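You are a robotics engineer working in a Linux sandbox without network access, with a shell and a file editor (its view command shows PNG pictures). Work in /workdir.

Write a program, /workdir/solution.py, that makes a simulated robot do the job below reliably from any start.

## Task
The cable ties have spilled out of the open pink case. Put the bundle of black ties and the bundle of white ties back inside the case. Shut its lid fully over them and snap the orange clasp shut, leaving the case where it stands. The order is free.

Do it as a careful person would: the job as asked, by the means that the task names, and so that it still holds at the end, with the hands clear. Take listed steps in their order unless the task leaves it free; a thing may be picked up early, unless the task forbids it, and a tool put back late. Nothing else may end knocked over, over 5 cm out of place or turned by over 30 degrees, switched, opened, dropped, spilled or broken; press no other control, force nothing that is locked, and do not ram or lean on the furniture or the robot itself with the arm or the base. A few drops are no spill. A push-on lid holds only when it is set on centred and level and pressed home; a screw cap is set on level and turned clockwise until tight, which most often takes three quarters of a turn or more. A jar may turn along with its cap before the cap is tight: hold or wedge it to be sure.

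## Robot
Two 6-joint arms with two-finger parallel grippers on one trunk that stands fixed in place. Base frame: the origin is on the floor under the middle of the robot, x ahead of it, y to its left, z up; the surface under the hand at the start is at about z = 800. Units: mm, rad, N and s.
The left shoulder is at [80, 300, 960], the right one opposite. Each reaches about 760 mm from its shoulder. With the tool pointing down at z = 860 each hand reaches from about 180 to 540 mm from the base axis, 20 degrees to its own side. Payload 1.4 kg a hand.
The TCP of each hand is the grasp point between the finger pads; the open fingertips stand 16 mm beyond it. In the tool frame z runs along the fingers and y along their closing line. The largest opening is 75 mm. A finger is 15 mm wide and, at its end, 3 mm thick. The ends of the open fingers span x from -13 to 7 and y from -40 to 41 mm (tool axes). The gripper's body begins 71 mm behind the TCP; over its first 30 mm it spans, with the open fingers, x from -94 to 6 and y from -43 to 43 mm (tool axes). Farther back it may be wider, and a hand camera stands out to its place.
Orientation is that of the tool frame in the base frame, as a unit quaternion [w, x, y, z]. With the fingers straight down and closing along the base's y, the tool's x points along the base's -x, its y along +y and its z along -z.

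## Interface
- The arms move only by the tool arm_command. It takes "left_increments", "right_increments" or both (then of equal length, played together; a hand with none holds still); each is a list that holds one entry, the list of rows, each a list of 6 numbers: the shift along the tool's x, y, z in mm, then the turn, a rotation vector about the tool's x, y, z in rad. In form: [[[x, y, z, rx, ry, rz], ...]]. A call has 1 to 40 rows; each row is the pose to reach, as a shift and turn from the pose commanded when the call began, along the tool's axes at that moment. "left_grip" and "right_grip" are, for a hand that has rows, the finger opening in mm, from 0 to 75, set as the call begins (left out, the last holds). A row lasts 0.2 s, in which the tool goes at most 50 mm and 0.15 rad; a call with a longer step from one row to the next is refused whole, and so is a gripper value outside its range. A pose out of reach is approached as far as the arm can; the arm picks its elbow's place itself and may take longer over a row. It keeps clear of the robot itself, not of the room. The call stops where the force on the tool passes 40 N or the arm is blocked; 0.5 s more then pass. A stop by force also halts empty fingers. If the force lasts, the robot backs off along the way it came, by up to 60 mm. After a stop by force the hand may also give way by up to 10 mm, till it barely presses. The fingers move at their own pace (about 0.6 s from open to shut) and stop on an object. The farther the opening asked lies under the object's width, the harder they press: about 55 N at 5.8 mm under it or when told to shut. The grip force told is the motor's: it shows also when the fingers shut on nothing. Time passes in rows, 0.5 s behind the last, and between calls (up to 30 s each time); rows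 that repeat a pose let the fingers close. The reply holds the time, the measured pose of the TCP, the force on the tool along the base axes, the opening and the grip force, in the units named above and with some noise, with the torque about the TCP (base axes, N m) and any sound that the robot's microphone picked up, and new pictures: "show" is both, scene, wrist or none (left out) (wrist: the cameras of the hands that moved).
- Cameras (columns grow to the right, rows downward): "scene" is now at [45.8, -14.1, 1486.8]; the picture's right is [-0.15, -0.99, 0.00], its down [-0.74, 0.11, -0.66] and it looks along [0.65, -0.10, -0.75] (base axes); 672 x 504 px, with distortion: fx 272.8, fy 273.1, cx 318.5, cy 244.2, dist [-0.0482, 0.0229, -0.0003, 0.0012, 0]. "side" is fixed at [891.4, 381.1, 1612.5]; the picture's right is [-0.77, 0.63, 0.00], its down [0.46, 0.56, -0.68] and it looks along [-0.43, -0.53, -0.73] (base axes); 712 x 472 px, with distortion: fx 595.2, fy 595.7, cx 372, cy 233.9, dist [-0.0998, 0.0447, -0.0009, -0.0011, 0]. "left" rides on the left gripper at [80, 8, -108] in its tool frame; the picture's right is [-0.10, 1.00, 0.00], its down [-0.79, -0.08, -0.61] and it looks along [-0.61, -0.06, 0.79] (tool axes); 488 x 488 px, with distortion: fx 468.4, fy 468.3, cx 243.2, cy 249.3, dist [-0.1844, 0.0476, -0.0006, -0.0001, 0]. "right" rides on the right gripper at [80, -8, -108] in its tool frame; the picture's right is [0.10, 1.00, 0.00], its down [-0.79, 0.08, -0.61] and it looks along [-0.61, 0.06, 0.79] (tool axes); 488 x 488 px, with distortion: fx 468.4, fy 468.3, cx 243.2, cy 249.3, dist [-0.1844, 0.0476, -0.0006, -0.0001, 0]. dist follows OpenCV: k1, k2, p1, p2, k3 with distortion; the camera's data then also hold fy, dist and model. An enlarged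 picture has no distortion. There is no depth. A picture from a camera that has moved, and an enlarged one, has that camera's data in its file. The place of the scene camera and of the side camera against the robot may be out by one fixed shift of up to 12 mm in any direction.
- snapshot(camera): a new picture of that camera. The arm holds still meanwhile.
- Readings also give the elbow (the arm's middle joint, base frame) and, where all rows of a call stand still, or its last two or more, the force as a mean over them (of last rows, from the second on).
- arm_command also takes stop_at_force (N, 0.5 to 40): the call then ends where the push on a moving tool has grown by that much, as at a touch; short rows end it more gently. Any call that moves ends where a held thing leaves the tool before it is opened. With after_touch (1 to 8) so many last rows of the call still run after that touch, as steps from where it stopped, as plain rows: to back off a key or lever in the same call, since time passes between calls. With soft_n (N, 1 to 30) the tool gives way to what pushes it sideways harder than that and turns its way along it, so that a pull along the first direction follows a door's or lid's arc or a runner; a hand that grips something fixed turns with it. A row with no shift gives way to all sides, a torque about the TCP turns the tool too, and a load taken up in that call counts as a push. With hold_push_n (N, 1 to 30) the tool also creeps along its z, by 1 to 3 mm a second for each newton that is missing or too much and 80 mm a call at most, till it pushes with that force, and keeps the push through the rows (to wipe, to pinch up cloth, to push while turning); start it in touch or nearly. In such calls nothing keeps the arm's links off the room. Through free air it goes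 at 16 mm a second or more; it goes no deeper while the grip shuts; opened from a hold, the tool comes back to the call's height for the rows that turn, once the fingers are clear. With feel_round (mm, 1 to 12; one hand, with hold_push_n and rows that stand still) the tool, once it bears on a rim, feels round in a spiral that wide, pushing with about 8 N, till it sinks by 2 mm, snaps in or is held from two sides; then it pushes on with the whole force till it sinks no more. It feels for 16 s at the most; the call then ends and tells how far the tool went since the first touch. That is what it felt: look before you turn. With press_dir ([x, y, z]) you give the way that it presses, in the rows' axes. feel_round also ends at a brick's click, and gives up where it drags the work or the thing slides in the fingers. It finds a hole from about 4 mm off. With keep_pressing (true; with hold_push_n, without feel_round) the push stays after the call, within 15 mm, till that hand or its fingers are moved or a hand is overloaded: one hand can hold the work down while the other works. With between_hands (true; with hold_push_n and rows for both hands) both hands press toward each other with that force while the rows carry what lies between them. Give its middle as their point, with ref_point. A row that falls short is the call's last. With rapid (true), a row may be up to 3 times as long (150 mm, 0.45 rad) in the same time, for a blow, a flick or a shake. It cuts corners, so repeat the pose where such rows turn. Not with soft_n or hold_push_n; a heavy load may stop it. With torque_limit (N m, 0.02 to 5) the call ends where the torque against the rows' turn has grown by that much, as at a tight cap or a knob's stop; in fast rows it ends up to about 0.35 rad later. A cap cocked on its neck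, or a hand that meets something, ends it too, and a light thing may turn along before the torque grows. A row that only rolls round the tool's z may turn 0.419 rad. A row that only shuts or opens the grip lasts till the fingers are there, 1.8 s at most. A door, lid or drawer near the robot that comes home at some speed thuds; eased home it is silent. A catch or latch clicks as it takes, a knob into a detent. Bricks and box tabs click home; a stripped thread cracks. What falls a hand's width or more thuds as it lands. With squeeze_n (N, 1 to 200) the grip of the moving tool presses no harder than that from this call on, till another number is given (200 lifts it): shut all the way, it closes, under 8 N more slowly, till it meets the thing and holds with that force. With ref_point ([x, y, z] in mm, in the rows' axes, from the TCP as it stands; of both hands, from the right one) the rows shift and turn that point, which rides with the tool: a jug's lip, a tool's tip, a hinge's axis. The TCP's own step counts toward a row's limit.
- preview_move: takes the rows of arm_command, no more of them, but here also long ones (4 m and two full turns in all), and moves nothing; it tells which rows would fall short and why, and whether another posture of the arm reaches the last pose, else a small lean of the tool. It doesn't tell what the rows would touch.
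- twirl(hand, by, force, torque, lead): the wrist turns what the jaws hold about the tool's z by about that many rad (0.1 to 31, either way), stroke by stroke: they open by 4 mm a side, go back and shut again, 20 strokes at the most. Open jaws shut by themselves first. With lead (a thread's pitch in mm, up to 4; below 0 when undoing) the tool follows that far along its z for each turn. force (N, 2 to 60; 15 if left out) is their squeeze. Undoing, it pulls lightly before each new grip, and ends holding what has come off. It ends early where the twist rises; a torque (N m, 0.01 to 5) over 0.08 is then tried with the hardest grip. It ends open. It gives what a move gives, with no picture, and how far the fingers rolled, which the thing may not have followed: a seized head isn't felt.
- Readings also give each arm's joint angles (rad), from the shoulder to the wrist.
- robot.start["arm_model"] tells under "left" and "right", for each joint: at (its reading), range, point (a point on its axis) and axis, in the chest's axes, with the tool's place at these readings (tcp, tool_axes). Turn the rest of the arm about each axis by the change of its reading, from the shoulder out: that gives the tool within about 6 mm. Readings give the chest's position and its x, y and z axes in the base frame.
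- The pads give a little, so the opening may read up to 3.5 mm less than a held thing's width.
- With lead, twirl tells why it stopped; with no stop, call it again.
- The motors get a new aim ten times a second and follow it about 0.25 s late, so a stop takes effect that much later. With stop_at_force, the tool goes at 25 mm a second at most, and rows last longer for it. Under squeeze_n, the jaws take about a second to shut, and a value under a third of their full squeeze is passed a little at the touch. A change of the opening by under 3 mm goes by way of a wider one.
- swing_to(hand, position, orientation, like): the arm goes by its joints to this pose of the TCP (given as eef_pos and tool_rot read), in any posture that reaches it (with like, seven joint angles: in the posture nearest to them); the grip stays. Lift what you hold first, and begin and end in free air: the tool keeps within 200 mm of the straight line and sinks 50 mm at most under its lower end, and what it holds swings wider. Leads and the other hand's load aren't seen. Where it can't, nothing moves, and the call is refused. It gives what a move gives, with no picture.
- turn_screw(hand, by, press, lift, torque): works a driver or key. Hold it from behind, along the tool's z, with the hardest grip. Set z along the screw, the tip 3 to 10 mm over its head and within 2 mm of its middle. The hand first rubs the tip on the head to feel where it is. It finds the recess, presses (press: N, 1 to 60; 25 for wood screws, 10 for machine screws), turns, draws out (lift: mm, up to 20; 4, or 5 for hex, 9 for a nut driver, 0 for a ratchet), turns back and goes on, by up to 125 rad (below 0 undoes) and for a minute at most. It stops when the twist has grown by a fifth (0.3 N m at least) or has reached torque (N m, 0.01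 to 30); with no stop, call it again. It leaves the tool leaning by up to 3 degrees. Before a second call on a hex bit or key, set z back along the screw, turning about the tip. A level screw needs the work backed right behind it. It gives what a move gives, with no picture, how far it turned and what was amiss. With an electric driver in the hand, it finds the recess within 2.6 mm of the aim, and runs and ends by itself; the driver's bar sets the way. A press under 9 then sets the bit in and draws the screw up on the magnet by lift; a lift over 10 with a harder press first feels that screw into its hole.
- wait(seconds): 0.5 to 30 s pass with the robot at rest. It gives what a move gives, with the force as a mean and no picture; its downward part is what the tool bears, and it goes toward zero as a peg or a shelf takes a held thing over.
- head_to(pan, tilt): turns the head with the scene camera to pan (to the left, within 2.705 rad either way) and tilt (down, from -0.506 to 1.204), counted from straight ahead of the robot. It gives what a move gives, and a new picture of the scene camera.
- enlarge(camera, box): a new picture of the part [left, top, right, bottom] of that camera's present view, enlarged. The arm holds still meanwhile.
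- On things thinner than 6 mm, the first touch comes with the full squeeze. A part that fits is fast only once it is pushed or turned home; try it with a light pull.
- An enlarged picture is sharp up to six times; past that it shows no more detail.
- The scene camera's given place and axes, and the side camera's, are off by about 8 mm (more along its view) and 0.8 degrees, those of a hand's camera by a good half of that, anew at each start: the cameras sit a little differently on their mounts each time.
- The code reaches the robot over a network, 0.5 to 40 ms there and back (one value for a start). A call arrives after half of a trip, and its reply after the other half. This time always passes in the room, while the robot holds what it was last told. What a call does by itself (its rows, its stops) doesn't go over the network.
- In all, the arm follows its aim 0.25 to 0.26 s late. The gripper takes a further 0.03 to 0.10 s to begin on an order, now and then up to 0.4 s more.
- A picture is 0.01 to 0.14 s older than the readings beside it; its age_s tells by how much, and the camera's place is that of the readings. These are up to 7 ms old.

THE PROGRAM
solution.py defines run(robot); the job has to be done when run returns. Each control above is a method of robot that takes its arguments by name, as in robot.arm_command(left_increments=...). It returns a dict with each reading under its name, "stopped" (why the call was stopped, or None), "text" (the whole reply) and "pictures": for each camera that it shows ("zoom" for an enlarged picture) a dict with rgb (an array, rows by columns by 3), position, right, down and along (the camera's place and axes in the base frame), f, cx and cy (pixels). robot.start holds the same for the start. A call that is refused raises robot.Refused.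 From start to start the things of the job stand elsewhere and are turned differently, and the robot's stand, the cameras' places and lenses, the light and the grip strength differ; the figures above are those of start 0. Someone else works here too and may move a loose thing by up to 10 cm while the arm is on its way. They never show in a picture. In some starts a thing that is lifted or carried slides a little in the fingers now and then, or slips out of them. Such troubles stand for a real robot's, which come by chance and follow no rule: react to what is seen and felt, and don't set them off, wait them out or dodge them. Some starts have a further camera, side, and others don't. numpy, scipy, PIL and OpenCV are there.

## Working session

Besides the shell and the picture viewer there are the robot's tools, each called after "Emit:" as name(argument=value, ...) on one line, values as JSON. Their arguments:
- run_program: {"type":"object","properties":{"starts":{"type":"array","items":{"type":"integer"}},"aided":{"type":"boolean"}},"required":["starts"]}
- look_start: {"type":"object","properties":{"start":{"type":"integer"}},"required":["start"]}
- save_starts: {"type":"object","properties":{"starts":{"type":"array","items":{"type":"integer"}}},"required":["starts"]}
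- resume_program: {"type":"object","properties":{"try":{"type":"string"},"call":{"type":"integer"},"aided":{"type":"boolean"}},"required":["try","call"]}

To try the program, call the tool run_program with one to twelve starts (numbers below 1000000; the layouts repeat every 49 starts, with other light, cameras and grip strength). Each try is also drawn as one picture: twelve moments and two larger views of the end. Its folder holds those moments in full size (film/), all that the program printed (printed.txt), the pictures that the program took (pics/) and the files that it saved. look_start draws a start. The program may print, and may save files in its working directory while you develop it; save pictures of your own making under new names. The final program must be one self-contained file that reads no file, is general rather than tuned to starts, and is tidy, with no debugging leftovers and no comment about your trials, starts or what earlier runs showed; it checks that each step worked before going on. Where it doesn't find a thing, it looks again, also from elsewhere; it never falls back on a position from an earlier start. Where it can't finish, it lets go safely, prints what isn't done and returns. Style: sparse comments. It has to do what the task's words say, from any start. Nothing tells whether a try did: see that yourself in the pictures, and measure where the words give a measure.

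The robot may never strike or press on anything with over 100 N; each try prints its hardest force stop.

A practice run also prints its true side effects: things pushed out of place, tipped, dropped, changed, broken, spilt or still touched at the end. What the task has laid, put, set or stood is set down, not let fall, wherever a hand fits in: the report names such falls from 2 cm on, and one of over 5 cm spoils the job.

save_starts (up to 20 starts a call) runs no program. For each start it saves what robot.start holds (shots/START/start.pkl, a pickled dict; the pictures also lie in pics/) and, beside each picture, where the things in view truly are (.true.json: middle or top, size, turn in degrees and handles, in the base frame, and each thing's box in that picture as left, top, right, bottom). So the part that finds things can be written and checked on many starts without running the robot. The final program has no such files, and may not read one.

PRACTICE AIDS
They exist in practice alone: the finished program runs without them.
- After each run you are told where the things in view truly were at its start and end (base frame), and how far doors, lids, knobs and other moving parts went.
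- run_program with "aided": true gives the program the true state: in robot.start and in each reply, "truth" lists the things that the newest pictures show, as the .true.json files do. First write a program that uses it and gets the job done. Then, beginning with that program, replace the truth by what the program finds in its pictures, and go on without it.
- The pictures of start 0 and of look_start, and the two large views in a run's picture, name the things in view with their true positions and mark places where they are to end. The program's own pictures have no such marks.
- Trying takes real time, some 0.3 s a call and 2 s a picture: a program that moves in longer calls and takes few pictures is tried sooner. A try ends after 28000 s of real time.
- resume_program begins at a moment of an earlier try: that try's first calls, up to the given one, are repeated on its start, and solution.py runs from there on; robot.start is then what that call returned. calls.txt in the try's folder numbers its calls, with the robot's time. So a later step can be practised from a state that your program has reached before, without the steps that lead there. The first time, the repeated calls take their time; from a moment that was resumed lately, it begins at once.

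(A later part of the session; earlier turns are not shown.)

Emit:
run_program(starts=[23,42,1,13], aided=true)

```text
start 23: the program ran to its end; ended at 305 s after 105 calls; force stops 0; side effects: tally book was pushed out of place; picture: runs/026_start23/film.png
truly, at the start (base frame, mm): black cable tie bundle middle [335.0, -136.0, 806.0], turned -133.0 degrees; pink case middle [645.0, -211.0, 818.0], turned -10.0 degrees; white cable tie bundle middle [480.0, -93.0, 806.0], turned -77.0 degrees; pink case lid middle [661.0, -130.0, 889.0], turned to 110.0 degrees (shut 0.0, open 110.0); orange case clasp middle [756.0, -231.0, 815.0], turned to 70.0 degrees (shut 0.0, open 70.0); wound stator middle [370.0, -379.0, 824.0], turned 178.0 degrees; wound stator middle [414.0, -380.0, 861.0], turned -92.0 degrees; wound stator middle [458.0, -379.0, 898.0], turned 179.0 degrees; wound stator middle [458.0, -380.0, 824.0], turned -89.0 degrees; wound stator middle [325.0, -472.0, 824.0], turned 179.0 degrees; wound stator middle [369.0, -471.0, 861.0], turned -88.0 degrees; green pen middle [292.0, 155.0, 804.0], turned -110.0 degrees; wound stator middle [413.0, -472.0, 898.0], turned -180.0 degrees; wound stator middle [413.0, -472.0, 824.0], turned 179.0 degrees; wound stator middle [502.0, -379.0, 861.0], turned 179.0 degrees; wound stator middle [502.0, -381.0, 935.0], turned 180.0 degrees
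truly, at the end (base frame, mm): black cable tie bundle middle [649.0, -190.0, 810.0], turned 172.0 degrees; pink case middle [646.0, -209.0, 818.0], turned -10.0 degrees; white cable tie bundle middle [640.0, -232.0, 810.0], turned 170.0 degrees; pink case lid middle [662.0, -128.0, 889.0], turned to 110.0 degrees (shut 0.0, open 110.0); orange case clasp middle [757.0, -229.0, 815.0], turned to 70.0 degrees (shut 0.0, open 70.0); wound stator middle [546.0, -379.0, 898.0], turned -88.0 degrees; wound stator middle [502.0, -381.0, 935.0], turned 180.0 degrees; wound stator middle [590.0, -380.0, 935.0], turned -179.0 degrees; wound stator middle [502.0, -379.0, 861.0], turned 179.0 degrees; wound stator middle [458.0, -379.0, 898.0], turned 179.0 degrees; wound stator middle [590.0, -379.0, 861.0], turned -179.0 degrees; wound stator middle [634.0, -379.0, 898.0], turned -92.0 degrees; wound stator middle [546.0, -379.0, 824.0], turned -90.0 degrees; wound stator middle [458.0, -380.0, 824.0], turned -89.0 degrees; wound stator middle [414.0, -380.0, 861.0], turned -92.0 degrees; wound stator middle [678.0, -380.0, 935.0], turned 178.0 degrees
truly, parts that move: pink case lid turns from 0 (shut) to 110 (open) degrees: 110 at the start, 110 to 110 on the way, 110 at the end; orange case clasp turns from 0 (shut) to 70 (open) degrees: 70 at the start, 70 to 70 on the way, 70 at the end; black-grip vice lever turns from 0 (shut) to 100 (open) degrees: 0 at the start, 0 to 0 on the way, 0 at the end
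Stopped: the white bundle is not in the case. Not done: putting the bundles in, shutting the lid, shutting the clasp.

start 42: the program ran to its end; ended at 264 s after 103 calls; force stops 0; side effects: none; picture: runs/026_start42/film.png
truly, at the start (base frame, mm): black cable tie bundle middle [377.0, 68.0, 806.0], turned -84.0 degrees; pink case middle [702.0, -129.0, 818.0], turned -103.0 degrees; white cable tie bundle middle [726.0, 66.0, 806.0], turned -102.0 degrees; pink case lid middle [782.0, -148.0, 889.0], turned to 110.0 degrees (shut 0.0, open 110.0); orange case clasp middle [677.0, -239.0, 815.0], turned to 70.0 degrees (shut 0.0, open 70.0); wound stator middle [470.0, -329.0, 824.0], turned 178.0 degrees; green pen middle [340.0, 292.0, 804.0], turned -110.0 degrees; wound stator middle [514.0, -330.0, 861.0], turned -92.0 degrees; wound stator middle [425.0, -422.0, 824.0], turned 179.0 degrees; wound stator middle [469.0, -421.0, 861.0], turned -88.0 degrees; wound stator middle [558.0, -329.0, 898.0], turned 179.0 degrees; wound stator middle [513.0, -422.0, 898.0], turned -180.0 degrees; wound stator middle [558.0, -330.0, 824.0], turned -89.0 degrees; wound stator middle [513.0, -422.0, 824.0], turned 179.0 degrees; wound stator middle [557.0, -423.0, 861.0], turned 178.0 degrees; wound stator middle [557.0, -421.0, 935.0], turned 179.0 degrees
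truly, at the end (base frame, mm): black cable tie bundle middle [722.0, -139.0, 810.0], turned -99.0 degrees; pink case middle [688.0, -132.0, 818.0], turned -102.0 degrees; white cable tie bundle middle [686.0, -125.0, 818.0], turned -131.0 degrees; pink case lid middle [769.0, -151.0, 889.0], turned to 110.0 degrees (shut 0.0, open 110.0); orange case clasp middle [664.0, -242.0, 815.0], turned to 70.0 degrees (shut 0.0, open 70.0); wound stator middle [470.0, -329.0, 824.0], turned 178.0 degrees; wound stator middle [514.0, -330.0, 861.0], turned -92.0 degrees; wound stator middle [425.0, -422.0, 824.0], turned 179.0 degrees; wound stator middle [469.0, -421.0, 861.0], turned -88.0 degrees; wound stator middle [558.0, -329.0, 898.0], turned 179.0 degrees; wound stator middle [513.0, -422.0, 898.0], turned -180.0 degrees; green pen middle [340.0, 292.0, 804.0], turned -110.0 degrees; wound stator middle [558.0, -330.0, 824.0], turned -89.0 degrees; wound stator middle [602.0, -331.0, 935.0], turned 180.0 degrees; wound stator middle [513.0, -422.0, 824.0], turned 179.0 degrees; wound stator middle [557.0, -421.0, 935.0], turned 179.0 degrees
truly, parts that move: pink case lid turns from 0 (shut) to 110 (open) degrees: 110 at the start, 110 to 110 on the way, 110 at the end; orange case clasp turns from 0 (shut) to 70 (open) degrees: 70 at the start, 70 to 70 on the way, 70 at the end; black-grip vice lever turns from 0 (shut) to 100 (open) degrees: 0 at the start, 0 to 0 on the way, 0 at the end; black-grip vice jaw slides from -14 (shut) to 2 (open) mm: -0 at the start, -0 to -0 on the way, -0 at the end
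Stopped: the black bundle is not in the case. Not done: putting the bundles in, shutting the lid, shutting the clasp.

start 1: the program ran to its end; ended at 196 s after 64 calls; force stops 0; side effects: none; picture: runs/026_start1/film.png
truly, at the start (base frame, mm): black cable tie bundle middle [377.0, 193.0, 806.0], turned -59.0 degrees; pink case middle [583.0, 24.0, 818.0], turned -28.0 degrees; white cable tie bundle middle [591.0, 147.0, 806.0], turned 3.0 degrees; pink case lid middle [622.0, 97.0, 889.0], turned to 110.0 degrees (shut 0.0, open 110.0); orange case clasp middle [682.0, -29.0, 815.0], turned to 70.0 degrees (shut 0.0, open 70.0); wound stator middle [420.0, -329.0, 824.0], turned 178.0 degrees; wound stator middle [464.0, -330.0, 861.0], turned -92.0 degrees; green pen middle [342.0, 343.0, 804.0], turned -110.0 degrees; wound stator middle [508.0, -329.0, 898.0], turned 179.0 degrees; wound stator middle [419.0, -421.0, 861.0], turned -88.0 degrees; wound stator middle [508.0, -330.0, 824.0], turned -89.0 degrees; wound stator middle [375.0, -422.0, 824.0], turned 179.0 degrees; wound stator middle [463.0, -422.0, 898.0], turned -180.0 degrees; wound stator middle [463.0, -422.0, 824.0], turned 179.0 degrees; wound stator middle [552.0, -329.0, 861.0], turned 179.0 degrees; wound stator middle [507.0, -423.0, 861.0], turned 178.0 degrees
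truly, at the end (base frame, mm): black cable tie bundle middle [587.0, 41.0, 810.0], turned 154.0 degrees; pink case middle [583.0, 24.0, 818.0], turned -28.0 degrees; white cable tie bundle middle [591.0, 147.0, 806.0], turned 3.0 degrees; pink case lid middle [622.0, 97.0, 889.0], turned to 110.0 degrees (shut 0.0, open 110.0); orange case clasp middle [682.0, -29.0, 815.0], turned to 70.0 degrees (shut 0.0, open 70.0); green pen middle [342.0, 343.0, 804.0], turned -110.0 degrees; black-grip vice lever middle [808.0, 50.0, 930.0], turned to 0.0 degrees (shut 0.0, open 100.0); tally book middle [594.0, 309.0, 804.0], turned -172.0 degrees; slotted stator middle [372.0, 600.0, 836.0], turned -149.0 degrees; wound stator middle [508.0, -329.0, 898.0], turned 179.0 degrees; wound stator middle [552.0, -331.0, 935.0], turned 180.0 degrees; wound stator middle [552.0, -329.0, 861.0], turned 179.0 degrees; wound stator middle [464.0, -330.0, 861.0], turned -92.0 degrees; wound stator middle [596.0, -329.0, 898.0], turned -88.0 degrees; wound stator middle [508.0, -330.0, 824.0], turned -89.0 degrees; wound stator middle [640.0, -330.0, 935.0], turned -179.0 degrees
truly, parts that move: pink case lid turns from 0 (shut) to 110 (open) degrees: 110 at the start, 110 to 110 on the way, 110 at the end; orange case clasp turns from 0 (shut) to 70 (open) degrees: 70 at the start, 70 to 70 on the way, 70 at the end; black-grip vice lever turns from 0 (shut) to 100 (open) degrees: 0 at the start, 0 to 0 on the way, 0 at the end
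Stopped: the black bundle is not in the case. Not done: putting the bundles in, shutting the lid, shutting the clasp.

start 13: the program ran to its end; ended at 167 s after 65 calls; force stops 0; side effects: none; picture: runs/026_start13/film.png
truly, at the start (base frame, mm): black cable tie bundle middle [417.0, 90.0, 806.0], turned -143.0 degrees; pink case middle [586.0, -164.0, 818.0], turned 51.0 degrees; white cable tie bundle middle [716.0, 82.0, 806.0], turned 74.0 degrees; pink case lid middle [523.0, -111.0, 889.0], turned to 110.0 degrees (shut 0.0, open 110.0); orange case clasp middle [657.0, -77.0, 815.0], turned to 70.0 degrees (shut 0.0, open 70.0); wound stator middle [420.0, -329.0, 824.0], turned 178.0 degrees; wound stator middle [464.0, -330.0, 861.0], turned -92.0 degrees; green pen middle [375.0, 292.0, 804.0], turned -110.0 degrees; wound stator middle [508.0, -329.0, 898.0], turned 179.0 degrees; wound stator middle [419.0, -421.0, 861.0], turned -88.0 degrees; wound stator middle [508.0, -330.0, 824.0], turned -89.0 degrees; wound stator middle [375.0, -422.0, 824.0], turned 179.0 degrees; wound stator middle [463.0, -422.0, 898.0], turned -180.0 degrees; wound stator middle [463.0, -422.0, 824.0], turned 179.0 degrees; wound stator middle [552.0, -329.0, 861.0], turned 179.0 degrees; wound stator middle [507.0, -423.0, 861.0], turned 178.0 degrees
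truly, at the end (base frame, mm): black cable tie bundle middle [578.0, -156.0, 810.0], turned -133.0 degrees; pink case middle [586.0, -164.0, 818.0], turned 51.0 degrees; white cable tie bundle middle [716.0, 82.0, 806.0], turned 74.0 degrees; pink case lid middle [523.0, -111.0, 889.0], turned to 110.0 degrees (shut 0.0, open 110.0); orange case clasp middle [657.0, -77.0, 815.0], turned to 70.0 degrees (shut 0.0, open 70.0); wound stator middle [420.0, -329.0, 824.0], turned 178.0 degrees; wound stator middle [419.0, -421.0, 861.0], turned -88.0 degrees; wound stator middle [464.0, -330.0, 861.0], turned -92.0 degrees; wound stator middle [335.0, -514.0, 824.0], turned -88.0 degrees; wound stator middle [463.0, -422.0, 898.0], turned -180.0 degrees; wound stator middle [463.0, -422.0, 824.0], turned 179.0 degrees; wound stator middle [508.0, -329.0, 898.0], turned 179.0 degrees; wound stator middle [507.0, -421.0, 935.0], turned 179.0 degrees; wound stator middle [508.0, -330.0, 824.0], turned -89.0 degrees; wound stator middle [507.0, -423.0, 861.0], turned 178.0 degrees; wound stator middle [466.0, -515.0, 935.0], turned 178.0 degrees
truly, parts that move: pink case lid turns from 0 (shut) to 110 (open) degrees: 110 at the start, 110 to 110 on the way, 110 at the end; orange case clasp turns from 0 (shut) to 70 (open) degrees: 70 at the start, 70 to 70 on the way, 70 at the end; black-grip vice lever turns from 0 (shut) to 100 (open) degrees: 0 at the start, 0 to 0 on the way, 0 at the end
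Stopped: the black bundle is not in the case. Not done: putting the bundles in, shutting the lid, shutting the clasp.
```

```bash
cd /workdir; for s in 23 42; do echo == $s; cut -c1-170 runs/026_start$s/log.txt | awk '{print}' | head -62; done
```

```text
== 23
#4 survey black [ 319. -129.  806.] 0.91
#4 survey white [468. -86. 806.] 0.84
#4 plan_carry right [  2.38  -0.56  -0.01  -0.     0.24   0.2  -21.66   0.31   0.12   0.    -0.23   0.22] 4.2
#6 look case 748 1.0 [ 0.1 -0.   0. ] [109.9  70.6]
#8 look case 1040 0.99 [ 0.4 -0.9  0. ] [109.7  69.7]
#8 plan_carry right [-15.86  -0.52   0.     0.01   0.38   2.66  19.02   0.     0.01   0.     0.22   0.41] 4.1
#10 look for black [ 0. -1.  0.] 0.87
#18 gripped 25.0 [0.4 0.8 0.8]
#21 look case 824 1.0 [-0.9 -1.   0. ] [110.2  69.7]
#21 lay [ 0.05 20.68  0.    0.04 -0.    0.16  0.32] 0.8357586959213661
#25 release 25.0
#29 look case 572 1.0 [1.3 0.6 0. ] [110.7  70. ]
#29 in case black [ 8.6 20.8  9. ] 0.41 True
#29 plan_carry right [ -8.6   -0.57   0.    -0.16   0.33  -3.34 -21.27   0.58   0.08  -0.    -0.32   0.38] 6.0
#31 look for white [-3.  0.  0.] 0.9
#39 gripped 24.7 [-2.5 -0.  -0.1]
#42 look case 516 1.0 [-0.4 -2.2  0. ] [110.3  70. ]
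#42 lay [ -0.04 -20.67   0.     0.    -0.01  -0.22   0.31] 1.1230520894415188
#49 release 24.7
#53 look case 536 1.0 [-0.6  5.5  0. ] [110.3  69.7]
#53 in case white [  7.1 -24.1   9. ] 0.87 True
#56 survey black [766.  -3. 806.] 0.42
#56 survey white [621. 146. 806.] 0.59
#56 plan_carry left [ 43.15   0.6    0.11   0.2    0.28   0.18 -24.32  14.58   0.17  -0.06   0.73   0.82] 25.4
#58 look case 404 0.99 [ 0.3 -0.1  0. ] [110.   69.9]
#60 look case 352 1.0 [0.2 0.2 0. ] [109.8  69.9]
#60 plan_carry left [ 50.     0.73   0.12   0.3    0.31  -9.7  -20.98  12.97   0.25  -0.02   0.91   0.63] 52.4
#60 plan_drag left [ -0.01   0.02 190.     0.5   -0.    -1.37] 23.6
#62 look for white [-2. -2.  0.] 0.6
#72 survey black [766.  -3. 806.] 0.41
#72 survey white [ 629. -223.  806.] 0.84
#72 plan_carry right [-14.95   0.71   0.2   -0.14   0.8   -1.78 -20.63   6.21   0.07   0.01  -0.04   0.71] 15.8
#74 look for white [ 31. -91.   0.] 0.25
#77 survey black [766.  -3. 806.] 0.41
#77 survey white [ 629. -223.  806.] 0.84
#77 plan_carry right [-14.95   0.71   0.2   -0.14   0.8   -1.78 -20.63   6.21   0.07   0.01  -0.04   0.71] 15.8
#79 look for white [ 31. -92.   0.] 0.25
#82 survey black [766.  -3. 806.] 0.41
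#82 survey white [ 629. -223.  806.] 0.84
#82 plan_carry right [-14.95   0.71   0.2   -0.14   0.8   -1.78 -20.63   6.21   0.07   0.01  -0.04   0.71] 15.8
#84 look for white [ 22. -91.   0.] 0.25
#87 survey black [766.  -3. 806.] 0.41
#87 survey white [ 629. -223.  806.] 0.84
#87 plan_carry right [-14.95   0.71   0.2   -0.14   0.8   -1.78 -20.63   6.21   0.07   0.01  -0.04   0.71] 15.8
#89 look for white [ 23. -91.   0.] 0.25
#92 survey black [766.  -3. 806.] 0.42
#92 survey white [ 629. -223.  806.] 0.84
#92 plan_carry right [-14.95   0.71   0.2   -0.14   0.8   -1.78 -20.63   6.21   0.07   0.01  -0.04   0.71] 15.8
#94 look for white [ 31. -94.   0.] 0.26
#97 survey black [766.  -3. 806.] 0.41
#97 survey white [ 629. -223.  806.] 0.84
#97 plan_carry right [ -7.64   0.76   0.18  -0.17   0.79  -1.16 -20.71   8.94   0.08  -0.01   0.14   0.87] 16.4
#99 look for white [ 29. -94.   0.] 0.26
#102 survey black [766.  -3. 806.] 0.41
#102 survey white [ 629. -223.  806.] 0.84
#102 plan_carry right [-14.95   0.71   0.2   -0.14   0.8   -1.78 -20.63   6.21   0.07   0.01  -0.04   0.71] 15.8
#104 look for white [ 25. -94.   0.] 0.26
== 42
#4 survey black [375.  64. 806.] 0.89
#4 survey white [727.  63. 806.] 0.9
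#4 plan_carry right [ 3.92 -0.44 -0.04  0.14  0.46 -1.99 24.7   0.    0.02 -0.09 -0.62  0.89] 8.9
#6 look case 676 0.99 [ 0.1 -0.1  0. ] [109.9  70.1]
#8 look case 628 0.99 [0.5 0.1 0. ] [110.2  70.1]
#8 plan_carry right [ 1.74 -0.36 -0.06  0.    0.35 -0.18 23.7   0.96  0.05 -0.13 -0.64  0.92] 9.0
#10 look for black [1. 4. 0.] 0.92
#15 gripped 24.9 [0.3 0.1 1.2]
#18 look case 444 0.79 [ 4.  -6.6  0. ] [109.6  87.6]
#18 lay [-0.19 22.4   0.    0.08 -0.   -0.71  0.86] 4.435288169023835
#22 release 24.9
#26 look case 908 0.97 [-6.7  0.9  0. ] [109.   71.8]
#26 in case black [ 1.9 29.1  9. ] 0.76 True
#26 plan_carry right [ 13.47  -0.86  -0.25  -0.41   1.     2.28 -28.68   8.85  -0.24   0.1   -0.59   0.62] 614.3
#26 plan_drag left [  2.71   0.03 190.     0.92   0.02  -1.63] 15.2
#29 look case 104 1.0 None [109.   67.3]
#32 survey black [ 295. -269.  806.] 0.56
#32 survey white [727.  63. 806.] 0.9
#34 look case 580 1.0 [-0.  0.  0.] [110.2  70. ]
#36 look case 468 1.0 [-0.6 -0.1  0. ] [111.2  69.7]
#36 plan_drag left [ -1.34  -0.02 190.     0.87   0.01  -1.85] 14.9
#38 look for white [-1.  3.  0.] 0.87
#48 survey black [ 728. -141.  806.] 0.63
#48 survey white [545.  28. 806.] 0.88
#48 plan_carry right [-0.05 -0.6  -0.11  0.02  0.3  -6.85 14.22  0.46 -0.16  0.01 -0.47  0.74] 10.1
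#50 look for white [0. 5. 0.] 0.81
#56 gripped 24.9 [-0.8  0.2 -0.6]
#59 look case 532 1.0 [ 0.5 -5.5  0. ] [111.6  68.7]
#59 lay [-1.1  18.77  0.   -0.19 -0.   -0.51  0.76] 5.681158458783297
#64 release 25.0
#68 look case 692 0.99 [-5.9 -2.5  0. ] [110.   71.7]
#68 in case white [-14.9  -2.2   9. ] 0.91 True
#71 survey black [ 295. -269.  806.] 0.56
#71 survey white [501. 246. 806.] 0.59
#71 plan_carry right [-20.28   0.04  -0.01  -0.02   0.06   1.36  25.65   0.33   0.11  -0.01   0.73   0.34] 6.6
#73 look for black [-75. -51.   0.] 0.34
#76 survey black [ 295. -269.  806.] 0.56
#76 survey white [ 700. -129.  806.] 0.8
#76 plan_carry right [-30.9   -0.02   0.01   0.02   0.75   1.    20.98   4.04   0.04  -0.01  -0.6    0.78] 8.0
#78 look for black [  4. -26.   0.] 0.64
#78 plan_carry right [-30.9   -0.02   0.01   0.02   0.75   1.    20.98   4.04   0.04  -0.01  -0.6    0.78] 8.0
#80 look for black [  8. -55.   0.] 0.3
#83 survey black [ 295. -268.  806.] 0.56
#83 survey white [ 699. -130.  806.] 0.8
#83 plan_carry right [ 0.1  -0.13  0.02 -0.    1.    2.44 21.29  8.09 -0.03 -0.   -0.63  0.93] 8.4
#85 look for black [  9. -28.   0.] 0.5
#85 plan_carry right [ 0.1  -0.13  0.02 -0.    1.    2.44 21.29  8.09 -0.03 -0.   -0.63  0.93] 8.4
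#87 look for black [  3. -24.   0.] 0.38
#90 survey black [ 295. -268.  806.] 0.56
#90 survey white [ 700. -129.  806.] 0.8
#90 plan_carry right [ 0.26 -0.05 -0.01 -0.01  1.    1.76 21.39 10.79 -0.03  0.01 -0.68  1.  ] 8.5
#92 look for black [106. -39.   0.] 0.31
#95 survey black [ 295. -268.  806.] 0.56
#95 survey white [ 699. -130.  806.] 0.8
#95 plan_carry right [ 0.15  0.02  0.   -0.01  0.03 -0.02 20.89  0.3  -0.02 -0.11  0.72  0.07] 8.1
#97 look for black [-72. -57.   0.] 0.34
#100 survey black [ 295. -268.  806.] 0.56
#100 survey white [ 699. -130.  806.] 0.8
#100 plan_carry right [-30.9   -0.02   0.01   0.02   0.75   1.    20.98   4.04   0.04  -0.01  -0.6    0.78] 8.0
#102 look for black [-100.  -57.    0.] 0.29
```

```bash
cd /workdir; ls; wc -l *.py; cat task.py
```

```text
arm.py
base0.py
build.py
dev.py
doc.txt
exp1.py
exp10.py
exp11.py
exp2.py
exp3.py
exp4.py
exp5.py
exp6.py
exp7.py
exp8.py
exp9.py
fit0.pkl
fit0.py
fit1.py
kin.py
lay.py
mont.py
off.py
old
pics
pics.py
plan.py
runs
shots
solution.py
spy.py
spy2.py
start0
summ.py
t1.py
t10.py
t11.py
t12.py
t13.py
t14.py
t15.py
t16.py
t17.py
t18.py
t19.py
t2.py
t20.py
t21.py
t22.py
t23.py
t24.py
t25.py
t26.py
t27.py
t28.py
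t29.py
t3.py
t30.py
t31.py
t32.py
t33.py
t34.py
t35.py
t36.py
t4.py
t5.py
t6.py
t7.py
t8.py
t9.py
task.py
v
vision.py
world.py
   163 arm.py
    38 base0.py
    16 build.py
    52 dev.py
    18 exp1.py
     7 exp10.py
    19 exp11.py
    22 exp2.py
    32 exp3.py
    79 exp4.py
     9 exp5.py
    27 exp6.py
    18 exp7.py
    37 exp8.py
    10 exp9.py
   107 fit0.py
    54 fit1.py
    99 kin.py
    10 lay.py
    15 mont.py
    34 off.py
     8 pics.py
   305 plan.py
  1442 solution.py
    72 spy.py
    19 spy2.py
    12 summ.py
    34 t1.py
    21 t10.py
    22 t11.py
    11 t12.py
    19 t13.py
    15 t14.py
    29 t15.py
    11 t16.py
    31 t17.py
    18 t18.py
    22 t19.py
    12 t2.py
    20 t20.py
    16 t21.py
    14 t22.py
    12 t23.py
     6 t24.py
    20 t25.py
    27 t26.py
    16 t27.py
    20 t28.py
    10 t29.py
     9 t3.py
     8 t30.py
    13 t31.py
    25 t32.py
    19 t33.py
    10 t34.py
    11 t35.py
    16 t36.py
    25 t4.py
    13 t5.py
    25 t6.py
    26 t7.py
    38 t8.py
    13 t9.py
   385 task.py
   300 vision.py
   169 world.py
  4235 total
import numpy as np
from plan import *
from arm import *

COLOURS = ('black', 'white')
PARKED = np.array([-0.6, -0.3, 1.7, 1.3, np.pi / 2, 0])
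CUBE = block((-1, 1), (-1, 1), (-1, 1))


class Stuck(Exception):
    pass


def bundle_solid(b):
    return b.p + block((-75, 75), (-16, 16), (-6, 6)) @ turn(2, b.yaw).T


class Job:
    def __init__(self, robot):
        self.robot = robot
        self.arms = [Arm(robot, 'right'), Arm(robot, 'left')]
        self.world, self.sight, self.stowed = World(None, None), None, set()

    def travel(self, arm, p, R, grip=None):
        for other in self.arms:
            if other is not arm and self.world.other is None:
                self.park(other)
        q, room = arm.model.inverse(p, R)
        arm.trim = np.zeros(6)
        return room > -0.1 and arm.follow(plan_way(self.world, arm, q, max(arm.gap, grip or 0)), grip=grip)

    def approach(self, arm, above, p, R, grip=None):
        """Comes to p by way of a pose in free air, and stops once on the way to take out the arm's miss."""
        if not self.travel(arm, above, R, grip):
            return False
        for spot, pace, tries in ((p + 12 * unit(above - p), 12, 3), (p, 4, 1)):
            if not arm.line(spot, R, pace=pace):
                return False
            arm.settle(tries)
        return True

    def park(self, arm):
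        if np.abs(arm.aim - PARKED).max() > 0.01:
            arm.follow(plan_way(self.world, arm, PARKED, arm.gap) if self.world.room else [PARKED])

    def cheapest(self, plan, *args):
        """The arm whose plan costs least; one that has not been used yet has to be clearly better."""
        best = None
        for arm in sorted(self.arms, key=lambda a: -a.looks):
            if best is None or best[2] > 9:
                x, cost = plan(self.world, arm, *args)
                if best is None or cost + 4 < best[2]:
                    best = arm, x, cost
        log(plan.__name__, best[0].side, best[1] if plan is not plan_look else '', round(best[2], 1))
        return best

    def choose(self, plan, *args):
        """Like cheapest, but planned with an arm that has been calibrated."""
        while (best := self.cheapest(plan, *args))[0].looks < 2:
            self.calibrate(best[0])
        return best

    def survey(self):
        """With both arms out of the way, finds the case, the bundles and the obstacles in the head camera."""
        for arm in self.arms:
            self.park(arm)
        for pan in (-0.05, 0.3, -0.4):
            wide = View(self.robot.head_to(pan=pan, tilt=0.95)['pictures']['scene'])
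            corners = wide.pixels(block((230, 860), (-340, 330), (TABLE,)) @ turn(2, pan + 0.05).T)
            box = np.r_[np.maximum(corners.min(0), 0), np.minimum(corners.max(0), wide.size - 1)].astype(int)
            raw = View(self.robot.enlarge(camera='scene', box=box.tolist())['pictures']['zoom'])
            known = self.sight is not None and pan == -0.05
            fit = self.find_case(raw.moved(*self.sight) if known else raw, (0, 0) if known else (0.012, 9))
            if fit:
                break
        else:
            raise Stuck('the case was not found')
        sight = fit.view.R @ raw.R.T, fit.view.p - raw.p
        self.sight = self.sight or sight
        world, view, wide = self.world, fit.view, wide.moved(*sight)
        world.case = fit.case
        for colour in COLOURS:
            b = find_bundle(view, colour, np.array([540.0, 0.0]), 330, allowed=lambda g: (g[..., 0] > 230) & (
                (np.abs(fit.case.local(g)[..., :2]) > [95, 55]).any(-1) | (colour not in self.stowed)))
            log('survey', colour, b.p, round(b.score, 2))
            if b.score > 0.55:
                world.bundles[colour] = b
                self.stowed.discard(colour)
            elif colour not in self.stowed:
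                world.bundles.pop(colour, None)
        wide.hide(world.case.pink() + world.case.orange() + [bundle_solid(b) for b in world.bundles.values()], 7)
        world.room = Room(wide)

    def find_case(self, view, camera):
        last = self.world.case
        if last:
            fit = Fit(view, last, camera, (20, 0.1, 0.15, 0.3), (15, 5, 1.2))
            if fit.good and fit.share > 0.75:
                return fit
        lids = [Case.LID_OPEN] + ([0.0, 0.9] if last else [])
        fits = [Fit(view, guess, camera, (30, 0.3, 0.2, 0.3), (15, 5, 1.2)) for guess in guess_cases(view, lids)[:3]]
        return max((f for f in fits if f.good), key=lambda f: f.length * f.share, default=None)

    def picture(self, arm):
        """The hand camera's view as read, and as the arm's model places it with the hand's own parts left out."""
        raw = View(self.robot.snapshot(camera=arm.side)['pictures'][arm.side])
        if arm.looks < 2:
            arm.learn_mount(raw)
        view = arm.placed(raw, arm.errors)
        balls, radii = arm_balls(arm, arm.q, arm.gap)
        view.hide(np.split((balls[:FINGERS, None] + CUBE * radii[:FINGERS, None, None] * 0.6).reshape(-1, 3), 2), 5)
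        return raw, view

    def look_at_case(self, arm, points, hint=None, distance=270, slack=8):
        """Finds the case anew with the hand's camera, which also calibrates that arm. Gives the fit, or None."""
        pose, _ = plan_look(self.world, arm, self.world.case.world(points), hint, distance, 0 if arm.looks else 25)
        if not self.travel(arm, *pose, grip=OPEN if arm.held is None else None):
            return None
        raw, view = self.picture(arm)
        fit = Fit(view, self.world.case, (0.06, 15), (0, 0, 0.1, 0.3))
        case = arm.learn_case(raw, fit, slack) if fit.good else None
        log('look case', fit.length, round(fit.share, 2), case and (case.p - self.world.case.p).round(1), np.degrees([fit.case.lid, fit.case.clasp]).round(1))
        if case is None:
            return None
        self.world.case, fit.view = case, arm.placed(raw, arm.errors)
        fit.view.hidden = view.hidden
        return fit

    def calibrate(self, arm):
        for roll in (0, 0.9, -0.9, 0.4):
            if arm.looks < 2:
                hint = aimed(arm, self.world.case.p, 0.4, 0, roll)
                if not self.look_at_case(arm, block((-70, 70), (-30, 30), (45,)), hint, 310, 1.5):
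                    self.survey()
        if arm.looks < 2:
            raise Stuck('the hand camera does not find the case')

    def look_for(self, arm, colour, points, hint=None, distance=250):
        pose, _ = plan_look(self.world, arm, points, hint, distance)
        if not self.travel(arm, *pose, grip=OPEN):
            return None
        view = self.picture(arm)[1]
        view.hide(self.world.case.pink())
        b = find_bundle(view, colour, points.mean(0), 120)
        log('look for', colour, (b.p - points.mean(0)).round(1), round(b.score, 2))
        return b if b.score > 0.5 else None

    def confirm(self, arm, colour, hint):
        """Looks at the bundle from near by; True if it lies about where it was thought to."""
        old = self.world.bundles[colour]
        new = self.look_for(arm, colour, old.points(), hint)
        if new is None:
            del self.world.bundles[colour]
            return False
        self.world.bundles[colour] = new
        new.yaw = old.yaw + wrap(2 * (new.yaw - old.yaw)) / 2
        new.axis = turn(2, new.yaw)[:, 0]
        return np.linalg.norm(new.p - old.p) < 25 and abs(new.yaw - old.yaw) < 0.2

    def seek(self, colour):
        self.survey()
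        around = self.world.case.world([(0, 150, 6), (0, -130, 6), (190, 0, 6), (-170, 0, 6)])
        for spot in [*around, *block((620, 400), (0, 200, -150), (TABLE + 6,))]:
            if colour in self.world.bundles:
                return
            points = spot + block((-40, 40), (-40, 40), (0,))
            arm, _, cost = self.cheapest(plan_look, points, None, 320)
            if cost < 60:
                self.calibrate(arm)
                found = self.look_for(arm, colour, points, None, 320)
                if found:
                    self.world.bundles[colour] = found
        if colour not in self.world.bundles:
            raise Stuck(f'the {colour} bundle was not found')

    def draw_nearer(self, colour):
        arm, x, cost = self.choose(plan_drag, colour)
        if not self.confirm(arm, colour, drag(arm, self.world.bundles[colour], x)[1]):
            return
        p, R = drag(arm, self.world.bundles[colour], x)[:2]
        if self.travel(arm, p[0], R, grip=0) and arm.line(p[1], R, pace=10):
            arm.settle()
            arm.follow(arm.model.inverse(p[2:], R)[0], pace=8)
        arm.lift()
        self.survey()

    def carry(self, arm, colour, frame, x):
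        """Picks the bundle up and lays it down in frame. True if it stayed in the fingers."""
        world = self.world
        x, cost = plan_carry(world, arm, colour, frame, x)
        p, R, middle, axes = grasp(world.bundles[colour], x[:5])
        above = p + 60 * backward(R)
        if not self.approach(arm, above, p, R, PICK_GAP):
            return False
        arm.grip(0)
        log('gripped', arm.gap, (arm.pose()[0] - p).round(1))
        del world.bundles[colour]
        arm.line(above, R, pace=20)
        arm.held, arm.source = middle + BUNDLE_POINTS @ axes.T, (above, p, R)
        if frame is world.case and arm.gap > 4:
            R = lay(frame, middle, axes, x[5:])[1]
            if not self.look_at_case(arm, block((-70, 70), (-30, 30), (45,)), R):
                self.survey()
            frame = world.case
        if arm.gap > 4:
            y, cost = search(LAYS, lambda y: lay_cost(world, arm, colour, frame, middle, axes, y), 600, 4, x[5:])
            log('lay', y, cost)
            p, R = lay(frame, middle, axes, y)
            self.approach(arm, p + 55 * UP, p, R)
        held, arm.held = arm.gap > 4, None
        p, R = arm.pose(arm.aim)
        log('release', arm.gap)
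        if held:
            axis = R @ axes[:, 0]
            world.bundles[colour] = Bundle(np.r_[(p + R @ middle)[:2], TABLE + 8], np.arctan2(axis[1], axis[0]))
            arm.grip(max(DROP_GAP, arm.gap + 12))
            arm.follow(arm.model.inverse(np.array([p - 14 * R[:, 2], p - 14 * R[:, 2] + 50 * UP]), R)[0], pace=15)
        return held

    def in_case(self, arm, colour):
        fit = self.look_at_case(arm, block((-60, 60), (-25, 25), (12,)), arm.pose()[1], 290)
        if fit is None:
            return False
        case = self.world.case
        b = find_bundle(fit.view, colour, case.p, 60, TABLE + 9)
        inside = (np.abs(case.local(b.points())[:, :2]) < [96, 54]).all()
        log('in case', colour, case.local(b.p).round(1), round(b.score, 2), inside)
        if b.score > 0.3 and inside:
            self.world.bundles[colour] = b
            return True
        return False

    def stow(self, colour):
        world = self.world
        for _ in range(8):
            if colour not in world.bundles:
                self.seek(colour)
            arm, x, cost = self.choose(plan_carry, colour, world.case)
            if cost > 26:
                self.draw_nearer(colour)
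            elif self.confirm(arm, colour, grasp(world.bundles[colour], x[:5])[1]):
                if self.carry(arm, colour, world.case, x) and self.in_case(arm, colour):
                    self.stowed.add(colour)
                    return
                world.bundles.pop(colour, None)
        raise Stuck(f'the {colour} bundle is not in the case')

    def stow_all(self):
        for _ in range(3):
            for colour in COLOURS:
                if colour not in self.stowed:
                    self.stow(colour)
            self.survey()
            if len(self.stowed) == len(COLOURS):
                return
        raise Stuck('the bundles do not stay in the case')

    def shut_lid(self):
        world = self.world
        for _ in range(4):
            world.bundles = {c: b for c, b in world.bundles.items() if c not in self.stowed}
            arm, x, _ = self.choose(plan_lid)
            p, R, _ = lid_sweep(arm, world.case, x)
            if self.travel(arm, p[0], R[0], grip=0):
                q = arm.model.inverse(p, R)[0]
                if arm.follow(q[1:2], pace=15) and arm.follow(q[2:-1], pace=7) and arm.follow(q[-1:], pace=3):
                    arm.line(p[-1] - 4 * UP, pace=2)
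                    world.case.lid = 0.0
                arm.lift()
            self.survey()
            log('lid', np.degrees(world.case.lid), SPY[0].state())
            if world.case.lid < 0.04:
                return
        raise Stuck('the lid is not shut')

    def press_on_lid(self, arm, y):
        p, R = hold(arm, self.world.case, y)
        return (self.approach(arm, p[0], p[1] + 3 * UP, R, 0)
                and any(arm.press(depth) and arm.miss()[2] < -13 for depth in (19, 7)))

    def slide(self, goal):
        world = self.world
        for _ in range(3):
            shift = goal - world.case.p
            log('slide', shift.round(1), SPY[0].state())
            if abs(shift @ world.case.R[:, 0]) < 9:
                break
            arm, x, cost = self.choose(plan_shove, shift)
            if cost > 45:
                break
            p, R, gained, _ = shove(arm, world.case, shift, x)
            if self.approach(arm, p[0], p[1], R, 0) and arm.follow(arm.model.inverse(p[2:], R)[0], pace=5):
                world.case = world.case.changed([*gained[:2], 0, 0, 0])
            arm.line(arm.pose()[0] + 40 * backward(R))
            self.survey()

    def clasp_shut(self, arm, hint):
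        """Looks at the clasp from near by, and from other sides if it is hidden."""
        case = self.world.case
        points = np.r_[block((50,), (-35, 35), (50,)), block((104,), (-14, 14), (52,)), [case.local(case.on_clasp(CLASP_END))]]
        for roll, distance in ((0, 220), (0.8, 280), (-0.8, 280)):
            fit = self.look_at_case(arm, points, turn(2, roll) @ hint, distance)
            log('clasp', fit and np.degrees(fit.cov[10, 10] ** 0.5).round(2), np.degrees(self.world.case.clasp), SPY[0].state())
            if fit and fit.cov[10, 10] < 0.1 ** 2:
                return fit.case.clasp < 0.06
        return False

    def work_clasp(self):
        """One hand holds the case down while the other draws the clasp up."""
        world = self.world
        while True:
            cost, worker, holder, y = plan_clasp(world, self.arms)
            log('share', round(cost), worker.side, y)
            new = [arm for arm in (worker, holder) if arm and arm.looks < 2]
            if not new:
                break
            for arm in new:
                self.calibrate(arm)
        R = hook(worker, world.case, plan_hook(world, worker)[0])[1]
        if holder:
            if not self.press_on_lid(holder, y):
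                holder.lift()
                return
            world.other = swept(holder, holder.q, 0)
        before = []
        while not self.clasp_shut(worker, R[0]):
            before.append(world.case.clasp)
            if len(before) > 4 or len(before) > 2 and before[-3] - before[-1] < 0.1:
                break
            x, cost = plan_hook(world, worker)
            p, R, _, over = hook(worker, world.case, x)
            log('hook', x, round(cost), over)
            if self.approach(worker, p[0], p[1], R[0], 0) and worker.follow(worker.model.inverse(p[2:], R)[0], pace=3):
                world.case.clasp = 0.0
            worker.line(worker.pose()[0] + 40 * backward(R[0]))
        self.park(worker)
        world.other = None
        if holder:
            holder.lift()

    def shut_clasp(self):
        """Where no arm reaches round the clasp, the case is drawn nearer for it and put back afterwards."""
        world, moved = self.world, False
        home = world.case.p
        for distances in ((0, 25, 45), (0, 25, 45), (25,), (0,)):
            shift = plan_shift(world, self.arms, distances)
            if shift.any():
                moved = True
                self.slide(world.case.p + shift)
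            self.work_clasp()
            self.survey()
            log('clasp in survey', np.degrees(world.case.clasp), SPY[0].state())
            if world.case.clasp < 0.06:
                break
        if moved:
            self.slide(home)
        if world.case.clasp > 0.06 or world.case.lid > 0.04:
            raise Stuck('the clasp is not shut over the lid')

    def begin(self):
        for arm in self.arms:
            arm.lift(170)
        self.survey()

    def let_go(self):
        for arm in self.arms:
            if arm.held is not None:
                self.approach(arm, *arm.source)
                arm.held = None
                arm.grip(PICK_GAP)
            if np.abs(arm.aim - PARKED).max() > 0.01:
                arm.lift()


def main(robot):
    job = Job(robot)
    steps = {'finding the things': job.begin, 'putting the bundles in': job.stow_all,
             'shutting the lid': job.shut_lid, 'shutting the clasp': job.shut_clasp}
    try:
        for name in list(steps):
            steps[name]()
            del steps[name]
    except (Stuck, robot.Refused) as reason:
        print(f'Stopped: {reason}. Not done: {", ".join(steps)}.')
        job.let_go()
```

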